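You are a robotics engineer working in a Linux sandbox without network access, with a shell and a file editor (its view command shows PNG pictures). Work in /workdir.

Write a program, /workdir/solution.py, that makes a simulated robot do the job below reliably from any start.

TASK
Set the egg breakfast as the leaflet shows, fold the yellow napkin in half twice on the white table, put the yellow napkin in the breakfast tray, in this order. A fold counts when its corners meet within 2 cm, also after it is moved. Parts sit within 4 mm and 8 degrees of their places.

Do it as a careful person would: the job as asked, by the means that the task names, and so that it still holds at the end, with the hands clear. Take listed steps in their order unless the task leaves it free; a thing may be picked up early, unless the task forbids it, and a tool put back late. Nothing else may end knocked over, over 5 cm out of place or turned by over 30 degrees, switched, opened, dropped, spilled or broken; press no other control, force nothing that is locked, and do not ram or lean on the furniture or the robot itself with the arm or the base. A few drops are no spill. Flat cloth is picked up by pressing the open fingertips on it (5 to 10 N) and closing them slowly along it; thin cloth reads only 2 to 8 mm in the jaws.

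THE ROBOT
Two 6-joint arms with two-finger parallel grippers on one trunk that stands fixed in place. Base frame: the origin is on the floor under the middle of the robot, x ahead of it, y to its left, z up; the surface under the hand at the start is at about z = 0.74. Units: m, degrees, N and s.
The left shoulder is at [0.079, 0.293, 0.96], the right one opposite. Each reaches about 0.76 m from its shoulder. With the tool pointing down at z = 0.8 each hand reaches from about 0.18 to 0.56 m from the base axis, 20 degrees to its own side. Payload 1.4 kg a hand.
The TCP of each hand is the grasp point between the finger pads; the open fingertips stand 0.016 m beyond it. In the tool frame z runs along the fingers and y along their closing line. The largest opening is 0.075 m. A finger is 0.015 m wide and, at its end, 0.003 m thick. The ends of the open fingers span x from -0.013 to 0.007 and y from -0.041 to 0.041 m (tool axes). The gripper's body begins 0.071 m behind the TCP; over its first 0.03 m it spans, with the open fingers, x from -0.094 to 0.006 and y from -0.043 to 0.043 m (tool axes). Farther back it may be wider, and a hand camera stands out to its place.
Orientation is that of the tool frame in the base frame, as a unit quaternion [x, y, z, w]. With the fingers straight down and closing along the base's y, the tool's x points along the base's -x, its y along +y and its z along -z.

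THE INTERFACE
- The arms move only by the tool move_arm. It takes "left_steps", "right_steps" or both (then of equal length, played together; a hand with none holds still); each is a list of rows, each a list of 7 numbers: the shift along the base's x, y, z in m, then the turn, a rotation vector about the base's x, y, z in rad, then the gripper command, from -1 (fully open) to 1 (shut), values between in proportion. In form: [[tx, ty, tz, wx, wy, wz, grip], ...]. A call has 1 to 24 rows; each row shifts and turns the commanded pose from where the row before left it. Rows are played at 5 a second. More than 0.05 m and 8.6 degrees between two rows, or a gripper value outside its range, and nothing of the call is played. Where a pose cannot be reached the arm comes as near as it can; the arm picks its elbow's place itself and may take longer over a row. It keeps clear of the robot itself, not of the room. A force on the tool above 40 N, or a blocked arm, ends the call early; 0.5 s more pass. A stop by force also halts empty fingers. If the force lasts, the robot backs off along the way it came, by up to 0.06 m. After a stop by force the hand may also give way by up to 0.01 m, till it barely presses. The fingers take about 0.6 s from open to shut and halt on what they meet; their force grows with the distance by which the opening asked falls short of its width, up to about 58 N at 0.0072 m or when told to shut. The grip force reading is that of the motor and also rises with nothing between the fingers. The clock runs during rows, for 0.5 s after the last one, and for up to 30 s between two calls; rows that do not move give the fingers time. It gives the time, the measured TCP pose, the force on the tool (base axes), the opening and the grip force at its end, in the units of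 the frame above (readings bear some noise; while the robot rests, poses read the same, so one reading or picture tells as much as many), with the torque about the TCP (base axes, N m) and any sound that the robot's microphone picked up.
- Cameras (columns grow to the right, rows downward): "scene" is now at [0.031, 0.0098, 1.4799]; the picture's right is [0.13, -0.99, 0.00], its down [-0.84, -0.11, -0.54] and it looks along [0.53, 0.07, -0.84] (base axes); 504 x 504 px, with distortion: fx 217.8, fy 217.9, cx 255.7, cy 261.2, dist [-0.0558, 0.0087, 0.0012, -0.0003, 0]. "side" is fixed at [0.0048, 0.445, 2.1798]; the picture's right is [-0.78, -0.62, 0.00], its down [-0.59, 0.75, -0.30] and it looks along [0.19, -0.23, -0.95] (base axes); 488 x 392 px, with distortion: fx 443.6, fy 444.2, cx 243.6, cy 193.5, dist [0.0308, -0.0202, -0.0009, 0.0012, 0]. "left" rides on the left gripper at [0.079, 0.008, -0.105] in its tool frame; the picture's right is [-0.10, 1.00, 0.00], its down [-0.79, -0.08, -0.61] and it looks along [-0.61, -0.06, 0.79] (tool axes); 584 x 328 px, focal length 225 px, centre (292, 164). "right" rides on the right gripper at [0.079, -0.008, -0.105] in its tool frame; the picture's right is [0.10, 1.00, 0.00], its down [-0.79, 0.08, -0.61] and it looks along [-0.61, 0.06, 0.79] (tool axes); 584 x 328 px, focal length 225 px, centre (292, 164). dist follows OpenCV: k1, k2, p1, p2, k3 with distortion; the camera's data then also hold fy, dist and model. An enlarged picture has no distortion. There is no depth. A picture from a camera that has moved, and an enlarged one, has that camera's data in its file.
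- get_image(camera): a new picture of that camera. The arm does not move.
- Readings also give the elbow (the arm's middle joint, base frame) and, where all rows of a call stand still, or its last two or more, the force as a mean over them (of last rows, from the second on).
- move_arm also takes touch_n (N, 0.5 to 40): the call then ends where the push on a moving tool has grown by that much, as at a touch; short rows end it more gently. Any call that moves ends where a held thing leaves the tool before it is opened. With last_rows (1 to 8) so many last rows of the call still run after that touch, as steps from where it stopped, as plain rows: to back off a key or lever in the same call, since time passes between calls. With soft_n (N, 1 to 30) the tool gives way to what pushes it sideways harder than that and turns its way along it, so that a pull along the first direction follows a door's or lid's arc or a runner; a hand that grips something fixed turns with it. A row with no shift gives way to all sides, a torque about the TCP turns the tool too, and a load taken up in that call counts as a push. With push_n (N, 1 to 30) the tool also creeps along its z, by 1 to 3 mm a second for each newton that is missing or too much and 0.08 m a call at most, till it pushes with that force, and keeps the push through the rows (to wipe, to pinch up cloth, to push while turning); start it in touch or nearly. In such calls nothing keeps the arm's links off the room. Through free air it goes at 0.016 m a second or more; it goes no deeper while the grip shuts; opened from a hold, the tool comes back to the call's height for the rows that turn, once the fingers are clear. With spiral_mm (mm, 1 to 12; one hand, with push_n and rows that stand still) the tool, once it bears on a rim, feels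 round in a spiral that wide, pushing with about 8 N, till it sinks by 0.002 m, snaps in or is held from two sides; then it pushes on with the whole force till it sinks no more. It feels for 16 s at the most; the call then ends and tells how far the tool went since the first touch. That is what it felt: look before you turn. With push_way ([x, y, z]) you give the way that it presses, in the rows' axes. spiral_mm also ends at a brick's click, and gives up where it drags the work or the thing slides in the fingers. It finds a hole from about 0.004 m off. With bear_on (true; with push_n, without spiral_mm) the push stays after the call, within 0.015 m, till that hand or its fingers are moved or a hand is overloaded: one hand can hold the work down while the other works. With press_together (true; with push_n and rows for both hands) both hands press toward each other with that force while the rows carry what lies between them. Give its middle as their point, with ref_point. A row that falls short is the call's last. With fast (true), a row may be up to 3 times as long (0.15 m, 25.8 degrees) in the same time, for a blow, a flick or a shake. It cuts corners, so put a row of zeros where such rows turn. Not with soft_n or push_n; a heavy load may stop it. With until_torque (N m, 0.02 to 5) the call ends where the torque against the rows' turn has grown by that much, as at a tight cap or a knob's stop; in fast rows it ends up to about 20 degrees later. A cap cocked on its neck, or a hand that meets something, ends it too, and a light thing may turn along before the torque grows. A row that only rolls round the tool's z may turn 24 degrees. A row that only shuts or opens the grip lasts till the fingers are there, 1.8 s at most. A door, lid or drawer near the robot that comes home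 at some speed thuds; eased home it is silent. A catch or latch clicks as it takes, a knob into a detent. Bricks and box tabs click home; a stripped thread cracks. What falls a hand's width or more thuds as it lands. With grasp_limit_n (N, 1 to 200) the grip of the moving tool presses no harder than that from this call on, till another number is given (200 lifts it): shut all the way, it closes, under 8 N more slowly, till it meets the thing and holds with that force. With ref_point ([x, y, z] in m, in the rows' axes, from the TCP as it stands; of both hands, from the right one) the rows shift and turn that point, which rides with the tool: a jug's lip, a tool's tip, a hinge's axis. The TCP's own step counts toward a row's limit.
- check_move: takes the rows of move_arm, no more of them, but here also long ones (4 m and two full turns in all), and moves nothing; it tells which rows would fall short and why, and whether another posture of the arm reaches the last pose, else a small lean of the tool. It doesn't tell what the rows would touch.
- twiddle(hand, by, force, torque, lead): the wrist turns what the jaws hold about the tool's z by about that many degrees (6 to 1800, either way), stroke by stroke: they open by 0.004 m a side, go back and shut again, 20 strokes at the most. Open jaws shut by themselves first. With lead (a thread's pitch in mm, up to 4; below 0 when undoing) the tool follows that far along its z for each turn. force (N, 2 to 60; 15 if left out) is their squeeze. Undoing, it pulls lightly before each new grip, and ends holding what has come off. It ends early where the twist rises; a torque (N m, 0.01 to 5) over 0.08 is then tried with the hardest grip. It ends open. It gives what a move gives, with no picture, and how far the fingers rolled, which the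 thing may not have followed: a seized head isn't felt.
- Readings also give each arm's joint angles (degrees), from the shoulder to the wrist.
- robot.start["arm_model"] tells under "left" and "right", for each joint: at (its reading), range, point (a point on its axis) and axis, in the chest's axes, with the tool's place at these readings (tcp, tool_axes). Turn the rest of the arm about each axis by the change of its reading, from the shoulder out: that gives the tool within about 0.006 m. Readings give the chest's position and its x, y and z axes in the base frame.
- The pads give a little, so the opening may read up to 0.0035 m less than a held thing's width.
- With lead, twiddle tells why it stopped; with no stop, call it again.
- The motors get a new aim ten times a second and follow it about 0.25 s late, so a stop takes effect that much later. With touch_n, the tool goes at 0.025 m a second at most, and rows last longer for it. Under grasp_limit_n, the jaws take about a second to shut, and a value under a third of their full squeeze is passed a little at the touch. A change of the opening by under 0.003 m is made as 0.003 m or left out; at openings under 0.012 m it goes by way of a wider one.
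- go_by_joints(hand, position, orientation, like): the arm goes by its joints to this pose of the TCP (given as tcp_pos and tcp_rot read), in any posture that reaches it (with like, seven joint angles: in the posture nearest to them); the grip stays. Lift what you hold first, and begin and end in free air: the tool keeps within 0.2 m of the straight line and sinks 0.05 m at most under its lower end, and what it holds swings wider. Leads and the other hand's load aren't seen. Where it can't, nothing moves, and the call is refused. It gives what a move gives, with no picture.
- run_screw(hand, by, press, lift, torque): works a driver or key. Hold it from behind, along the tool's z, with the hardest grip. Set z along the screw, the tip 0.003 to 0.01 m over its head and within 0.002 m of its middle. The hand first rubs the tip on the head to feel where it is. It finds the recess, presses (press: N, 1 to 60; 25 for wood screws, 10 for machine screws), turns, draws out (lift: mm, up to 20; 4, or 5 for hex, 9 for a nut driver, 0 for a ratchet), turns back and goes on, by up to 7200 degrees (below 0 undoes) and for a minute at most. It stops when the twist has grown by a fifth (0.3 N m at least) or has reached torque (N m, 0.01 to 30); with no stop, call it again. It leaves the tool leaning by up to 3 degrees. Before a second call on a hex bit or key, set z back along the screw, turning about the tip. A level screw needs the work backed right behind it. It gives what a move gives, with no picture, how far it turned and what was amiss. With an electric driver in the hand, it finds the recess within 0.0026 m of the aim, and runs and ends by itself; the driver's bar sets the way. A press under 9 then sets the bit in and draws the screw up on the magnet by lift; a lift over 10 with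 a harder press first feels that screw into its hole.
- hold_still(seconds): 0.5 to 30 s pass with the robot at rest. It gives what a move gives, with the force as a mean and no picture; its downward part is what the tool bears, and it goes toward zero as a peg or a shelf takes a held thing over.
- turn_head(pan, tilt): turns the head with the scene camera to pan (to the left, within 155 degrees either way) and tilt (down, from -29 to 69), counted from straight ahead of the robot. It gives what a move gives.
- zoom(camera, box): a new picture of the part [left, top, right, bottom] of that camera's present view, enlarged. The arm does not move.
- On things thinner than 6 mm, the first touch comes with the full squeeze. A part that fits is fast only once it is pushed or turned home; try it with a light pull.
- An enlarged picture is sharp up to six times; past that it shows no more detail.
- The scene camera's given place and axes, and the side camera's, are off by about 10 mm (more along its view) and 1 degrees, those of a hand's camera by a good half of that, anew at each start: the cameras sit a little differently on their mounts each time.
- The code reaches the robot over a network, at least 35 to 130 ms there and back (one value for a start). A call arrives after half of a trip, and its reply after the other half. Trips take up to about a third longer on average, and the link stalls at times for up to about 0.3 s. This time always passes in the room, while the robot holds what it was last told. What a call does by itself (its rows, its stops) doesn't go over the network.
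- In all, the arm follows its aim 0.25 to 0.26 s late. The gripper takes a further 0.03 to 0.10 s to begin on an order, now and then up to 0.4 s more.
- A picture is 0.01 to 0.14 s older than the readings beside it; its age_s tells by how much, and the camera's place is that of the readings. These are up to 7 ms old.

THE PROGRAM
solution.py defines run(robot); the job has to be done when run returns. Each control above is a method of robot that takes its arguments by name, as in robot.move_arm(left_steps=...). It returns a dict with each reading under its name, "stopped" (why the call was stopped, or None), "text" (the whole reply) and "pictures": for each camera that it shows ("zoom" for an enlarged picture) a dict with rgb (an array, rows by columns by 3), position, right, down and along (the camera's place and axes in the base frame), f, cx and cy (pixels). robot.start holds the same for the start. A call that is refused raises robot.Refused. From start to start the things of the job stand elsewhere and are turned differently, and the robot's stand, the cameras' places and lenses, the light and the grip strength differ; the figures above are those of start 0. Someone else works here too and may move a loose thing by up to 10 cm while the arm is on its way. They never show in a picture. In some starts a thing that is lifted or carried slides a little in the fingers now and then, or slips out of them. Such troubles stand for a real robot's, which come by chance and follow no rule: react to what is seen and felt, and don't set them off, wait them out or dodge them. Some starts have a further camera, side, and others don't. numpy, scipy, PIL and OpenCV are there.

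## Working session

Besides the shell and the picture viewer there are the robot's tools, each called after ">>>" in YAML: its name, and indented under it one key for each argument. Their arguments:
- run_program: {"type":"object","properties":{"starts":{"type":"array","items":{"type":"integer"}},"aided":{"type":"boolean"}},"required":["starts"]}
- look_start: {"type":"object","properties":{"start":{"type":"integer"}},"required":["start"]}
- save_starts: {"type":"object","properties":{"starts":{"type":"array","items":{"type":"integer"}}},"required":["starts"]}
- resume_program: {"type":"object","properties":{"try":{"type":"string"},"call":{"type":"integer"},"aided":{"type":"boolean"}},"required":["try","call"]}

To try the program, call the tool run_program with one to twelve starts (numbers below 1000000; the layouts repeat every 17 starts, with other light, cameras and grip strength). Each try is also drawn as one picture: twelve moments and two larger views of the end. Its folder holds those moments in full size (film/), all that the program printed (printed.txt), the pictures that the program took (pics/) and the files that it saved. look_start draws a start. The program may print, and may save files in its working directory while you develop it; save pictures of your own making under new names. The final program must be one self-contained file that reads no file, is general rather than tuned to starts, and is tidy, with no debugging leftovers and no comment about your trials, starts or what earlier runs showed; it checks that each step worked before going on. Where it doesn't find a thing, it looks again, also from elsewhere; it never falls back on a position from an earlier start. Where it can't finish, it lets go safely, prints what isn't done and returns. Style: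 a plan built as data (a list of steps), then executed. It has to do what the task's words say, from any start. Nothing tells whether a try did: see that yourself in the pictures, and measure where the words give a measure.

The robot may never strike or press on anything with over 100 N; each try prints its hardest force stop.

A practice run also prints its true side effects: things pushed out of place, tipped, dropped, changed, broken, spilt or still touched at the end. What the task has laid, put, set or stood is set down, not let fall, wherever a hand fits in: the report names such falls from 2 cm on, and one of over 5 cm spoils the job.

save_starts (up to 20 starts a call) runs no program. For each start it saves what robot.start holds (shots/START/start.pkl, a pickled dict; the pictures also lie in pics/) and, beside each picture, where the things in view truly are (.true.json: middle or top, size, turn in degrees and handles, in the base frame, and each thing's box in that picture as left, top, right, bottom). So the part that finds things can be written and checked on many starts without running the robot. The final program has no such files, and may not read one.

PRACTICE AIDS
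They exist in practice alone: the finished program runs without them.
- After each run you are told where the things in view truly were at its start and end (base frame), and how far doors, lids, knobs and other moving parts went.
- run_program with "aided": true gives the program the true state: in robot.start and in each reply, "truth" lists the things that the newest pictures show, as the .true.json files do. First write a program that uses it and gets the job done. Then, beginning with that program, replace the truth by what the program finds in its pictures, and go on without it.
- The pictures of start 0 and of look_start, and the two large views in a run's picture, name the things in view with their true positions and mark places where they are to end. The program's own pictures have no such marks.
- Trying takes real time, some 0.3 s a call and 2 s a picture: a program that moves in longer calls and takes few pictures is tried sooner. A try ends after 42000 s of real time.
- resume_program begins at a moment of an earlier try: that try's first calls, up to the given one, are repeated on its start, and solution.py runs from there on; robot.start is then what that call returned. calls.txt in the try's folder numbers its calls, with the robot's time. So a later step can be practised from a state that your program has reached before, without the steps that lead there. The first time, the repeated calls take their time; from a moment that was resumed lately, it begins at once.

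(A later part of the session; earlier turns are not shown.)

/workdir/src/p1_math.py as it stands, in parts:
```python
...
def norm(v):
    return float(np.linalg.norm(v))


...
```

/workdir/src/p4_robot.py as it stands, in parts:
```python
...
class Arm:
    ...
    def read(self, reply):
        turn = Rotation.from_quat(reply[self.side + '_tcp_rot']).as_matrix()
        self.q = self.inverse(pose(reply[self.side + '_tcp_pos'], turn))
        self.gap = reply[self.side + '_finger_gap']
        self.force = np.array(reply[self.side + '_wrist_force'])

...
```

View /workdir/tmp/m.png

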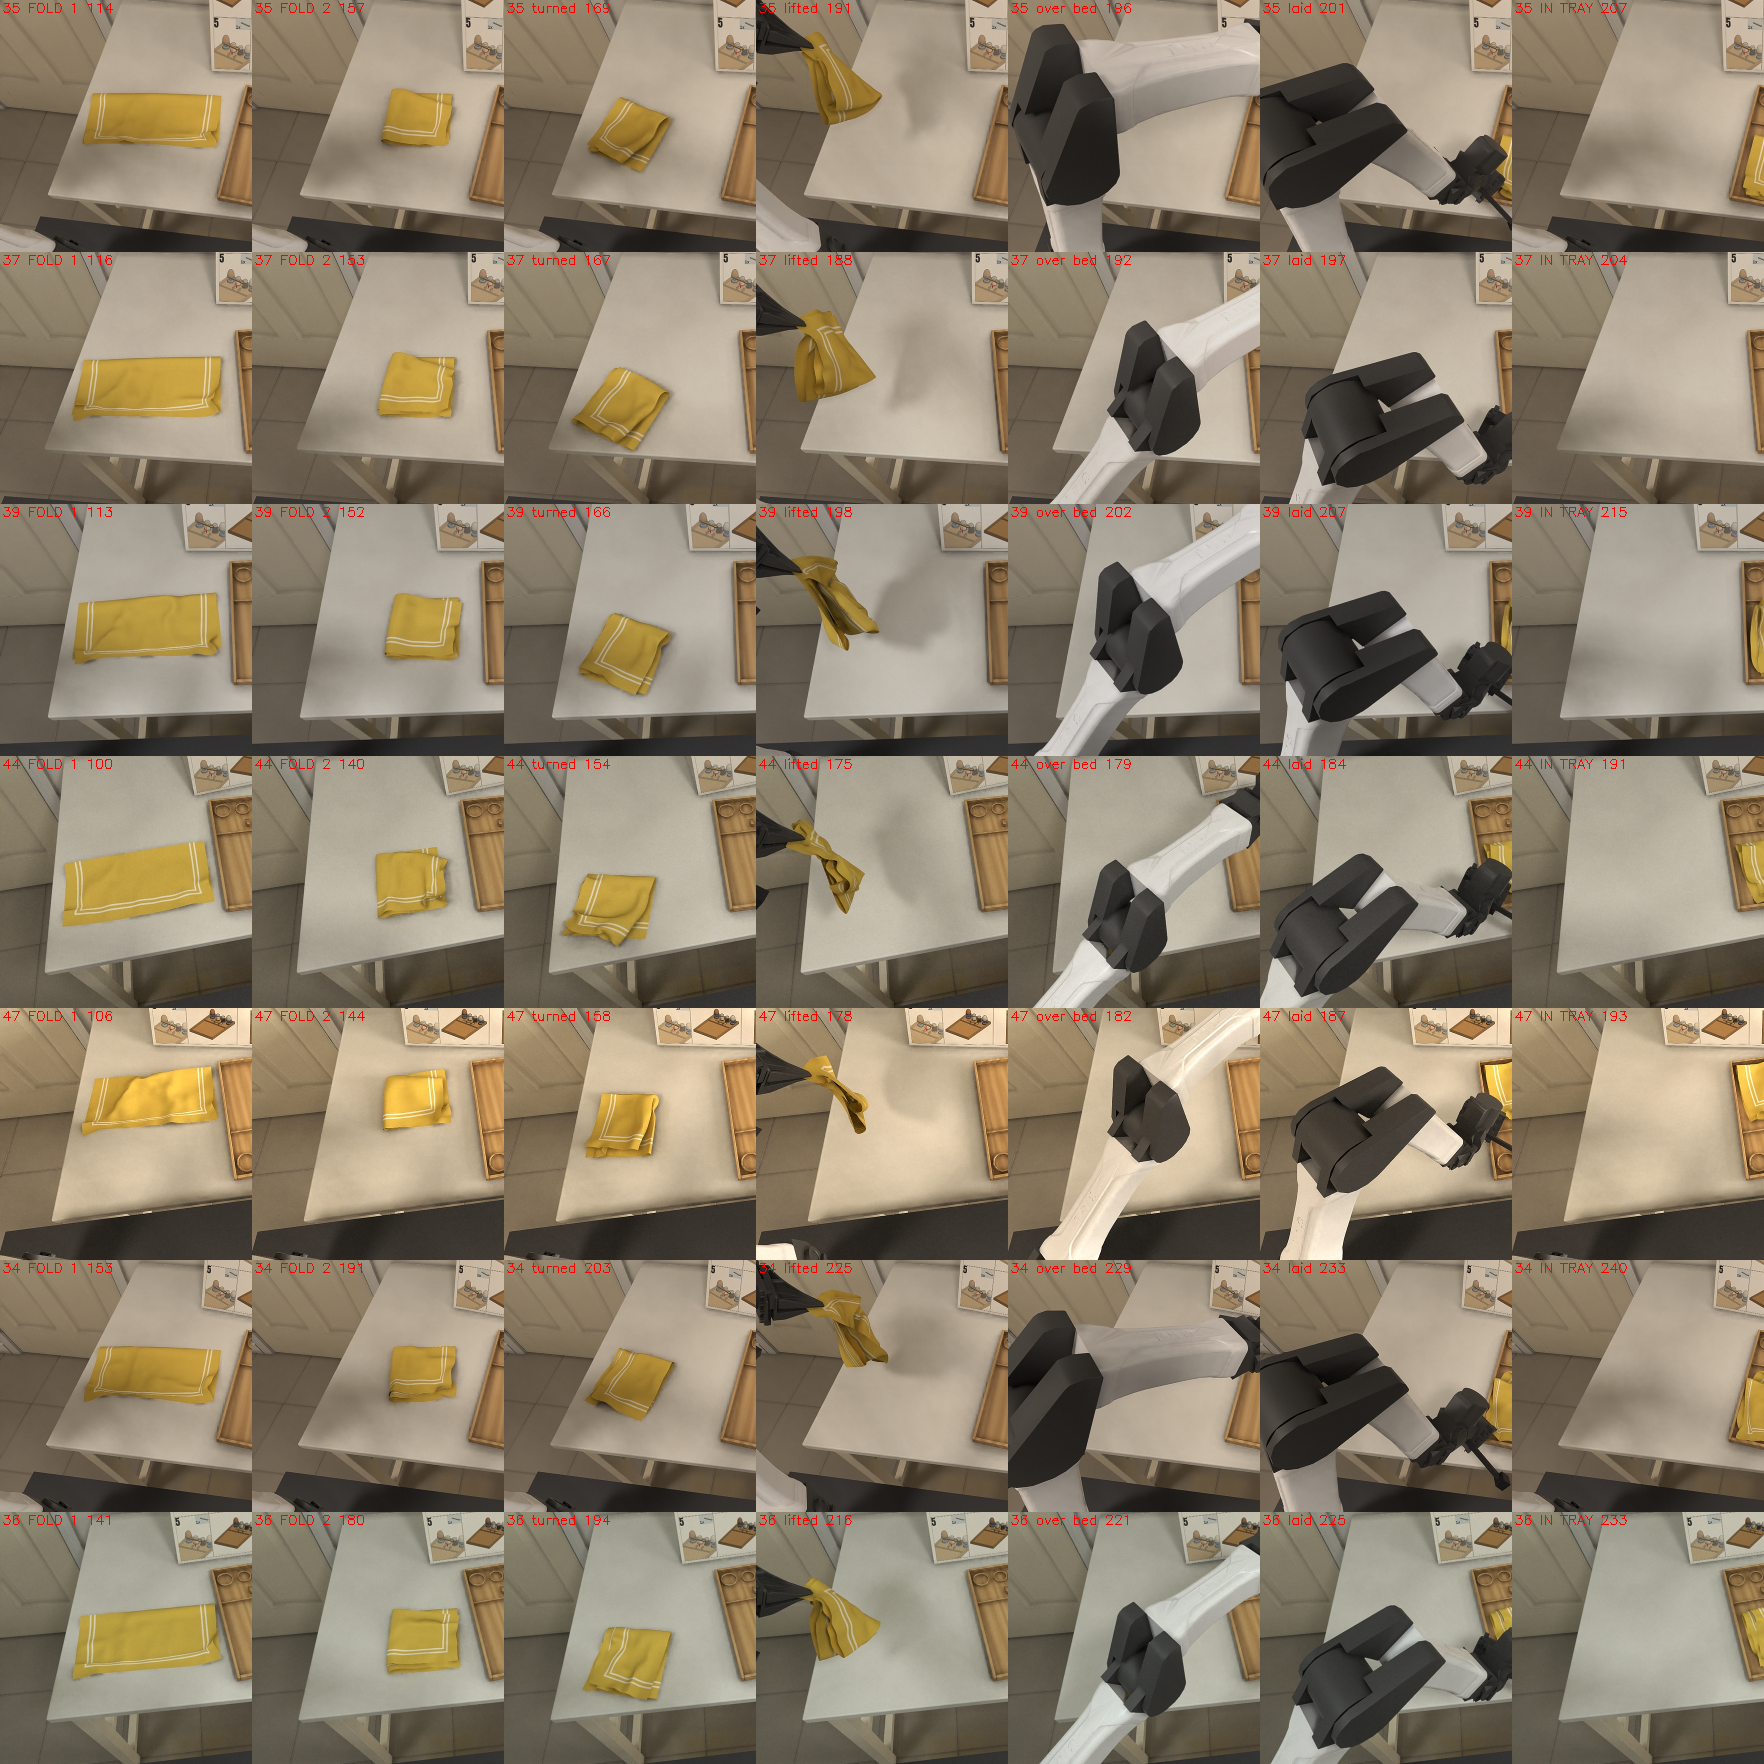

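```bash
cd /workdir; cat > tmp/late.py <<'E'
import sys,re,numpy as np,itertools
for s in sys.argv[2:]:
    L=open(f'runs/{sys.argv[1]}_start{s}/log.txt').read().split('\n'); print('==',s,L[0].split(']')[-1]); on=False
    for l in L:
        m=re.search(r'\] {5}([A-Za-z0-9 ]+) (\[\[.*?\]\])',l)
        if m:
            K=np.array(eval(m[2])); on|=m[1]=='FOLD 1'
            if on and m[1] not in('top','nearly','over','over bed','half laid','at edge'):
                if m[1]=='FOLD 1' or np.linalg.norm(K[0]-K[2])>200: print('  ',m[1],K[0][:2],K[1][:2],'3-0',K[3]-K[0],'2-1',K[2]-K[1])
                else: print('  ',m[1],K[0],'K1,2,3-K0',*(K[1:]-K[0]),'max',int(max(np.linalg.norm(a-b) for a,b in itertools.combinations(K,2))))
        elif on and re.search(r'\] (expect|twirled|side grip|stuck|!!|carry|bed|fold over)',l): print('    ',re.sub(r'^\[[^]]*\] ','',l)[:150])
E
python3 tmp/late.py 023 35 37 39 44 47 34 36 38 40 43 48 50 | sed -E 's/ +/ /g; s/\[ /[/g; s/\[l h[^]]*\] m[^]]*\]//' 
```

```text
== 35 apex 0.172 0.175 tight 0.7 1.0 mid 0.055 hp 45 True
 FOLD 1 [441 129] [395 480] 3-0 [-10 1 3] 2-1 [-3 -13 2]
 stuck [-0.2 0.2 -26.5]
 side grip  err [-1.1 -0.3 -3.8] z20.3 F3.6 g1.7
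 gripped [438 189] [398 534] 3-0 [-11 0 3] 2-1 [-4 -11 -2]
 fold over: along 49.7 bite 24.3 yaw 6 S 336.1 ua 0.52
 placed [440 186 0] K1,2,3-K0 [-5 -3 12] [-4 1 5] [-6 -3 1] max 13
 gone [439 187 0] K1,2,3-K0 [-10 3 6] [-5 1 9] [-6 -3 1] max 12
 FOLD 2 [439 186 0] K1,2,3-K0 [-15 5 0] [-5 1 1] [-6 -3 0] max 15
 expect [381.2 475. 740. ]
 twirled z23.9 F6.3 g59.8 [-2. -2.7 -0.1] [-0.3 0.3 -0. ]
 turned [377 461 0] K1,2,3-K0 [16 16 0] [4 9 0] [-1 7 1] max 22
 stuck [-1.6 0.1 -22.8]
 side grip  err [-3.5 -1.1 -5.2] z24.1 F3.6 g1.9
 gripped [383 528 15] K1,2,3-K0 [16 18 2] [3 9 3] [-1 6 3] max 24
 carry: nu 20 bite 16.7 way -50
 lifted [429 417 282] K1,2,3-K0 [17 15 8] [4 7 6] [-1 5 5] max 24
 laid [308 47 31] K1,2,3-K0 [14 18 9] [4 6 8] [0 2 8] max 24
 IN TRAY [299 60 17] K1,2,3-K0 [12 15 9] [-1 7 4] [-5 5 1] max 21
 bed [[-76.0, -94.0, 11.0], [-92.0, -84.0, 20.0], [-83.0, -96.0, 15.0], [-81.0, -100.0, 12.0]] tray [0.444, -0.028, 0.751]
== 37 apex 0.172 0.175 tight 1.0 1.0 mid 0.067 hp 45 False
 FOLD 1 [417 78] [384 433] 3-0 [-6 3 11] 2-1 [-14 -9 0]
 side grip  err [2.7 2. -2.4] z21.6 F3.6 g1.5
 gripped [413 130] [392 486] 3-0 [-6 3 11] 2-1 [-20 -8 -1]
 fold over: along 61.4 bite 20.3 yaw 5 S 337.6 ua 0.52
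 placed [413 131 0] K1,2,3-K0 [0 8 26] [-13 0 10] [-2 -2 8] max 27
 gone [412 128 0] K1,2,3-K0 [-2 5 26] [-15 0 7] [-3 -2 8] max 26
 FOLD 2 [412 128 0] K1,2,3-K0 [-2 5 26] [-15 0 7] [-3 -2 8] max 26
 expect [358.8 425. 740. ]
 twirled z24.0 F5.1 g60.0 [1.6 -2.9 -0. ] [-0.1 -0.3 -0.3]
 turned [360 422 0] K1,2,3-K0 [6 1 24] [7 14 5] [-1 3 7] max 24
 stuck [-1.9 -0.1 -21.7]
 side grip  err [-3.4 0.6 -2.7] z19.5 F3.5 g3.8
 gripped [360 482 8] K1,2,3-K0 [0 4 3] [7 16 3] [-1 4 2] max 17
 carry: nu 18 bite 19.2 way -37
 lifted [411 373 287] K1,2,3-K0 [-1 3 3] [8 14 9] [-1 3 3] max 18
 laid [363 -42 30] K1,2,3-K0 [-2 3 4] [0 16 9] [-3 2 3] max 18
 IN TRAY [355 -37 6] K1,2,3-K0 [1 1 7] [0 19 1] [-3 5 3] max 19
 bed [[-66.0, -82.0, 0.0], [-67.0, -81.0, 7.0], [-85.0, -80.0, 1.0], [-71.0, -85.0, 3.0]] tray [0.502, -0.083, 0.751]
== 39 apex 0.182 0.188 tight 0.7 1.0 mid 0.067 hp 60 False
 FOLD 1 [405 30] [387 386] 3-0 [-17 11 11] 2-1 [-13 -8 0]
 side grip  err [3. 2.7 -2.3] z20.4 F3.5 g1.8
 gripped [398 82] [394 438] 3-0 [-16 11 11] 2-1 [-14 -6 1]
 fold over: along 65.7 bite 19.8 yaw 0 S 336.6 ua 0.56
 placed [398 87 0] K1,2,3-K0 [-5 17 28] [-9 6 17] [-11 4 2] max 33
 gone [390 65 0] K1,2,3-K0 [-8 13 18] [-9 3 4] [-11 5 3] max 23
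 FOLD 2 [390 65 0] K1,2,3-K0 [-8 13 17] [-9 3 4] [-11 5 3] max 22
 expect [355. 370.8 740. ]
 twirled z23.7 F4.2 g60.2 [0.4 -4.1 -0.3] [-0.1 0.2 -0.2]
 turned [343 365 0] K1,2,3-K0 [16 6 16] [6 8 4] [8 8 3] max 23
 side grip  err [0.4 3. -3.2] z22.0 F2.3 g2.5
 gripped [351 432 13] K1,2,3-K0 [21 -24 0] [7 11 3] [7 9 2] max 37
 carry: nu 18 bite 13.5 way -45
 lifted [402 318 293] K1,2,3-K0 [21 -37 -209] [8 7 7] [8 6 5] max 220
 laid [334 -38 27] K1,2,3-K0 [145 -119 7] [4 11 6] [5 10 4] max 191
 IN TRAY [327 -31 21] K1,2,3-K0 [153 -127 11] [0 2 1] [1 5 1] max 201
 bed [[-84.0, -95.0, 15.0], [43.0, 58.0, 26.0], [-86.0, -95.0, 16.0], [-89.0, -94.0, 16.0]] tray [0.479, -0.115, 0.751]
== 44 apex 0.172 0.188 tight 0.7 1.3 mid 0.055 hp 45 False
 FOLD 1 [393 -68] [396 286] 3-0 [5 -2 0] 2-1 [-1 2 1]
 side grip  err [1.1 3.4 -8.7] z19.9 F3.8 g1.7
 gripped [387 -14] [401 341] 3-0 [5 -1 0] 2-1 [-4 0 5]
 fold over: along 51.2 bite 23.1 yaw -2 S 338.1 ua 0.56
 placed [387 -14 0] K1,2,3-K0 [12 25 40] [1 9 33] [10 -4 1] max 48
 gone [387 -17 0] K1,2,3-K0 [11 11 46] [1 -2 32] [10 -3 1] max 48
 FOLD 2 [387 -17 0] K1,2,3-K0 [11 11 46] [1 -2 32] [10 -3 1] max 48
 expect [375. 275. 740.]
 twirled z25.2 F2.7 g60.3 [0.8 1.4 1.2] [0.3 -0.1 0.1]
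 turned [376 281 0] K1,2,3-K0 [7 -7 45] [-9 5 31] [-6 -8 1] max 46
 side grip  err [3. 3.4 -5.2] z19.7 F3.9 g3.2
 gripped [376 339 13] K1,2,3-K0 [-10 -29 6] [-29 3 14] [-5 -7 0] max 38
 carry: nu 18 bite 18.7 way -48
 lifted [424 224 288] K1,2,3-K0 [-14 -26 -8] [-29 -1 15] [-6 -6 -3] max 37
 laid [399 -140 38] K1,2,3-K0 [-5 -29 -7] [-26 -10 16] [-3 -8 -2] max 36
 IN TRAY [392 -130 6] K1,2,3-K0 [-2 -32 14] [-29 -6 17] [-4 -8 1] max 37
 bed [[-81.0, -80.0, 0.0], [-49.0, -80.0, 14.0], [-73.0, -108.0, 17.0], [-72.0, -83.0, 1.0]] tray [0.525, -0.217, 0.751]
== 47 apex 0.172 0.188 tight 1.0 1.3 mid 0.067 hp 45 False
 FOLD 1 [403 31] [412 386] 3-0 [-4 2 2] 2-1 [-18 -5 2]
 side grip  err [-0.2 -1.3 -0.9] z19.4 F4.5 g1.7
 gripped [400 86] [416 442] 3-0 [-4 2 1] 2-1 [-21 -4 -4]
 fold over: along 64.0 bite 17.5 yaw -1 S 341.9 ua 0.54
 placed [401 84 0] K1,2,3-K0 [26 38 39] [15 -2 2] [-3 -2 1] max 62
 gone [400 83 0] K1,2,3-K0 [8 19 29] [17 -3 1] [-3 -2 1] max 36
 FOLD 2 [400 83 0] K1,2,3-K0 [8 19 29] [17 -3 1] [-3 -2 1] max 36
 expect [367.6 375. 740. ]
 twirled z25.6 F1.1 g60.1 [2.3 1. 1.6] [0. -0.2 0.1]
 turned [339 374 0] K1,2,3-K0 [19 -1 20] [-6 -17 2] [-2 3 0] max 34
 side grip  err [1.4 -1.6 0.9] z18.9 F2.3 g2.6
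 gripped [339 438 11] K1,2,3-K0 [13 1 -4] [-6 -13 -2] [-2 3 2] max 23
 carry: nu 18 bite 20.2 way -42
 lifted [386 327 285] K1,2,3-K0 [13 1 -4] [-7 -11 -6] [-2 2 3] max 23
 laid [386 -33 33] K1,2,3-K0 [12 6 -4] [-2 -13 -6] [-3 2 3] max 23
 IN TRAY [381 -23 14] K1,2,3-K0 [14 0 -4] [0 -21 4] [-4 0 3] max 26
 bed [[87.0, 82.0, 8.0], [86.0, 68.0, 4.0], [66.0, 83.0, 12.0], [87.0, 86.0, 11.0]] tray [0.41, -0.108, 0.751]
== 34 apex 0.182 0.188 tight 1.0 0.7 mid 0.055 hp 30 False
 FOLD 1 [412 138] [383 482] 3-0 [-3 0 3] 2-1 [-18 -6 0]
 stuck [-0.6 2.4 -24.6]
 side grip  err [-2.2 2.1 -3.1] z17.3 F3.9 g1.7
 gripped [413 198] [391 538] 3-0 [-2 -1 3] 2-1 [-25 -9 7]
 fold over: along 52.1 bite 16.2 yaw 6 S 330.4 ua 0.58
 placed [423 187 0] K1,2,3-K0 [16 13 34] [-5 -20 11] [1 -5 2] max 45
 gone [423 187 0] K1,2,3-K0 [9 -7 19] [-7 -21 3] [1 -5 1] max 26
 FOLD 2 [423 187 0] K1,2,3-K0 [9 -7 19] [-7 -21 3] [1 -5 1] max 26
 expect [373.5 475. 740. ]
 twirled z24.0 F3.6 g59.6 [-0.6 -1.4 -0. ] [-0.3 0.3 0.1]
 turned [382 468 0] K1,2,3-K0 [-8 -3 16] [-14 18 1] [-4 2 1] max 26
 stuck [-2.3 -0.5 -23.1]
 side grip  err [-3.2 -0.2 -4.2] z22.0 F3.1 g2.5
 gripped [387 534 10] K1,2,3-K0 [15 -53 6] [-13 15 12] [-3 2 2] max 73
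 carry: nu 20 bite 2.6 way -50
 lifted [434 425 296] K1,2,3-K0 [12 -36 -205] [-15 14 12] [-4 2 2] max 224
 laid [326 76 26] K1,2,3-K0 [121 -132 -19] [-12 4 18] [-2 0 3] max 193
 IN TRAY [321 86 6] K1,2,3-K0 [126 -142 1] [-16 8 19] [-3 -1 8] max 207
 bed [[-97.0, -92.0, 0.0], [33.0, 46.0, 1.0], [-104.0, -109.0, 19.0], [-96.0, -95.0, 8.0]] tray [0.461, -0.024, 0.751]
== 36 apex 0.182 0.188 tight 1.3 0.7 mid 0.067 hp 30 False
 FOLD 1 [408 -24] [401 329] 3-0 [-8 -3 4] 2-1 [-18 -4 6]
 side grip  err [3. 3. -2.9] z21.0 F3.9 g1.7
 gripped [406 34] [405 387] 3-0 [-8 -3 4] 2-1 [-24 -3 3]
 fold over: along 62.2 bite 18.7 yaw 1 S 340.5 ua 0.55
 placed [405 36 0] K1,2,3-K0 [5 4 11] [-14 0 1] [-8 -4 1] max 21
 !! move_arm left hand out of reach, approached as far as the arm can: row 1 (row 1: the arm can't take that pose from this posture; short by 0.0 m and
 gone [395 9 0] K1,2,3-K0 [2 3 9] [-15 0 1] [-8 -4 1] max 19
 FOLD 2 [395 9 0] K1,2,3-K0 [2 3 9] [-15 0 1] [-8 -4 1] max 19
 expect [375. 310.5 740. ]
 twirled z25.1 F8.2 g60.1 [-3.6 -5.1 1.1] [-3.8 -3. 0.1]
 turned [360 293 0] K1,2,3-K0 [11 3 6] [-1 17 1] [-6 11 1] max 19
 side grip  err [1.2 2.2 -4.5] z20.8 F2.2 g2.5
 gripped [363 379 13] K1,2,3-K0 [9 6 0] [0 17 6] [-6 11 5] max 18
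 carry: nu 18 bite 19.1 way -39
 lifted [411 270 282] K1,2,3-K0 [9 5 1] [0 17 9] [-6 11 6] max 19
 !! move_arm left hand out of reach, approached as far as the arm can: row 10 (row 10: the arm is stretched; short by 0.004 m and 0.0 degrees)
 laid [386 -110 22] K1,2,3-K0 [7 8 1] [-4 12 12] [-9 5 10] max 18
 IN TRAY [378 -104 6] K1,2,3-K0 [5 6 14] [-9 16 6] [-13 8 4] max 20
 bed [[-70.0, -80.0, 0.0], [-75.0, -74.0, 14.0], [-86.0, -87.0, 6.0], [-79.0, -92.0, 4.0]] tray [0.52, -0.158, 0.751]
== 38 apex 0.172 0.188 tight 1.3 1.0 mid 0.055 hp 60 False
 FOLD 1 [422 94] [390 444] 3-0 [-5 -1 0] 2-1 [-11 -11 3]
 stuck [-1.4 2.3 -23.6]
 side grip  err [-0.8 1.2 -1.8] z20.0 F3.3 g1.8
 gripped [420 137] [392 486] 3-0 [-5 -1 0] 2-1 [-14 -13 15]
 fold over: along 52.3 bite 20.2 yaw 5 S 337.0 ua 0.56
 placed [420 136 0] K1,2,3-K0 [1 -2 18] [-12 1 17] [-3 -6 9] max 20
 gone [412 106 0] K1,2,3-K0 [-2 -4 6] [-16 0 4] [-4 -7 2] max 16
 FOLD 2 [412 106 0] K1,2,3-K0 [-2 -4 6] [-16 0 4] [-4 -7 2] max 16
 expect [356.7 409.4 740. ]
 twirled z24.1 F4.3 g60.2 [0.8 1.3 0.1] [0.4 0.2 0.2]
 turned [324 318 0] K1,2,3-K0 [0 10 5] [-5 17 1] [-8 2 1] max 17
== 40 apex 0.182 0.175 tight 1.0 1.3 mid 0.055 hp 30 True
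 FOLD 1 [409 -18] [415 337] 3-0 [-8 6 6] 2-1 [-7 -10 1]
 stuck [-0.4 4.2 -14.5]
 side grip  err [0.7 1.2 -2.4] z18.0 F3.7 g1.7
 gripped [417 38] [418 392] 3-0 [-8 6 6] 2-1 [-10 -9 -6]
 fold over: along 54.5 bite 16.1 yaw 0 S 337.6 ua 0.52
 placed [416 38 0] K1,2,3-K0 [-6 -3 16] [14 -11 0] [-12 4 0] max 30
 gone [415 35 0] K1,2,3-K0 [-4 -5 0] [14 -11 0] [-12 4 0] max 30
 FOLD 2 [415 35 0] K1,2,3-K0 [-10 -4 0] [14 -11 0] [-12 4 0] max 30
 expect [375. 325. 740.]
 twirled z26.7 F4.7 g60.4 [3.4 0.6 2.7] [0.9 -0. -0.1]
 turned [346 237 0] K1,2,3-K0 [12 45 0] [0 -1 1] [0 14 0] max 47
== 43 apex 0.182 0.175 tight 1.3 1.3 mid 0.067 hp 30 False
 FOLD 1 [404 43] [406 389] 3-0 [-13 -2 1] 2-1 [-2 -2 4]
 stuck [-1.5 2.8 -24.6]
 side grip  err [0.4 1.9 -1. ] z17.9 F2.4 g1.9
 gripped [405 94] [411 441] 3-0 [-13 -2 2] 2-1 [-7 -3 8]
 fold over: along 67.9 bite 14.8 yaw -1 S 341.1 ua 0.51
 placed [405 96 0] K1,2,3-K0 [2 -9 3] [7 -22 4] [-11 -7 1] max 23
 gone [405 96 0] K1,2,3-K0 [1 -10 3] [7 -22 1] [-10 -7 1] max 23
 FOLD 2 [405 96 0] K1,2,3-K0 [1 -10 3] [7 -22 1] [-10 -7 1] max 23
 expect [367. 375. 740.]
 twirled z25.4 F4.6 g60.3 [1.6 -0.1 1.4] [-0.3 -0.7 0.4]
 turned [340 287 0] K1,2,3-K0 [11 35 6] [-16 -7 5] [-9 10 2] max 49
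== 48 apex 0.172 0.175 tight 1.3 0.7 mid 0.055 hp 60 True
 FOLD 1 [406 97] [402 451] 3-0 [22 36 1] 2-1 [7 -21 1]
 side grip  err [1.9 -0.9 -1.6] z18.5 F4.0 g1.8
 gripped [410 137] [408 492] 3-0 [22 36 1] 2-1 [-1 -22 -3]
 fold over: along 53.0 bite 15.0 yaw 2 S 316.4 ua 0.59
 placed [410 135 0] K1,2,3-K0 [18 34 28] [34 40 6] [21 37 1] max 52
 gone [410 135 0] K1,2,3-K0 [21 32 27] [33 40 6] [22 37 1] max 52
 FOLD 2 [412 132 0] K1,2,3-K0 [26 32 25] [33 40 5] [22 37 1] max 52
 expect [388. 425. 740.]
 twirled z24.9 F4.8 g59.8 [2.1 -0. 0.9] [0.2 0.3 -0.3]
 turned [315 311 0] K1,2,3-K0 [41 7 27] [50 -4 6] [42 2 1] max 50
== 50 apex 0.182 0.175 tight 0.7 0.7 mid 0.067 hp 60 False
 FOLD 1 [400 -74] [403 274] 3-0 [-2 -2 2] 2-1 [-12 0 5]
 side grip  err [1. 2.2 -7.4] z17.5 F2.5 g1.9
 gripped [398 -10] [408 338] 3-0 [-1 -1 2] 2-1 [-12 3 -5]
 fold over: along 61.9 bite 22.3 yaw -1 S 333.6 ua 0.53
 placed [398 -9 0] K1,2,3-K0 [0 5 10] [-16 5 6] [0 -2 1] max 18
 gone [385 -39 0] K1,2,3-K0 [-2 8 3] [-16 6 1] [0 -2 1] max 17
 FOLD 2 [385 -39 0] K1,2,3-K0 [-2 8 3] [-16 6 1] [0 -2 1] max 17
 expect [375. 263.1 740. ]
 twirled z25.3 F3.4 g59.4 [0.3 -0.2 1.3] [0.1 -0.4 0.1]
 turned [340 163 0] K1,2,3-K0 [4 11 3] [-5 18 0] [-3 0 1] max 18
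```

```bash
cd /workdir && ls && ls src tmp && wc -l src/*.py
```

```text
build.sh
lab
mont.py
pics
runs
shots
solution.py
src
start0
tmp
tmp2
src:
dev.py
e1.py
e10.py
e11.py
e12.py
e13.py
e14.py
e15.py
e16.py
e17.py
e18.py
e19.py
e2.py
e20.py
e3.py
e4.py
e5.py
e6.py
e7.py
e8.py
e9.py
exp_base.py
kin.py
off.py
p1_math.py
p2_vision.py
p3_shapes.py
p4_robot.py
p5_belief.py
p7_cell.py
vis0.py
x_cloth.py
x_cone.py
x_f2.py
x_f3.py
x_face.py
x_flap.py
x_fold.py
x_two.py

tmp:
a.py
a.txt
b.py
b.txt
bat.py
bat2.py
bat3.py
c.py
cal.pkl
close.pkl
cor.py
data.pkl
ext.py
ext2.py
f16.txt
f4.txt
fake.py
fake2.py
feas.py
feas2.py
feas3.py
fing.pkl
fing.py
g.py
g2.py
g3.py
geo.py
guard.pkl
guard.py
guard2.py
guard3.py
h.py
k.py
kp.py
lab.py
late.py
lg.sh
log.pkl
log.txt
m.png
m2.png
sf.py
sf2.py
sp.py
tab.py
traypics.pkl
tw.py
v.py
z.py
zz.py
    34 src/dev.py
    25 src/e1.py
    21 src/e10.py
    51 src/e11.py
    38 src/e12.py
    17 src/e13.py
    18 src/e14.py
    19 src/e15.py
    14 src/e16.py
    22 src/e17.py
    53 src/e18.py
    66 src/e19.py
    22 src/e2.py
    68 src/e20.py
    31 src/e3.py
    23 src/e4.py
    23 src/e5.py
    22 src/e6.py
    22 src/e7.py
    52 src/e8.py
    34 src/e9.py
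    52 src/exp_base.py
    32 src/kin.py
    78 src/off.py
   118 src/p1_math.py
   159 src/p2_vision.py
   146 src/p3_shapes.py
   252 src/p4_robot.py
    97 src/p5_belief.py
    87 src/p7_cell.py
    78 src/vis0.py
   120 src/x_cloth.py
    88 src/x_cone.py
   106 src/x_f2.py
    56 src/x_f3.py
   105 src/x_face.py
    30 src/x_flap.py
   130 src/x_fold.py
   107 src/x_two.py
  2516 total
```

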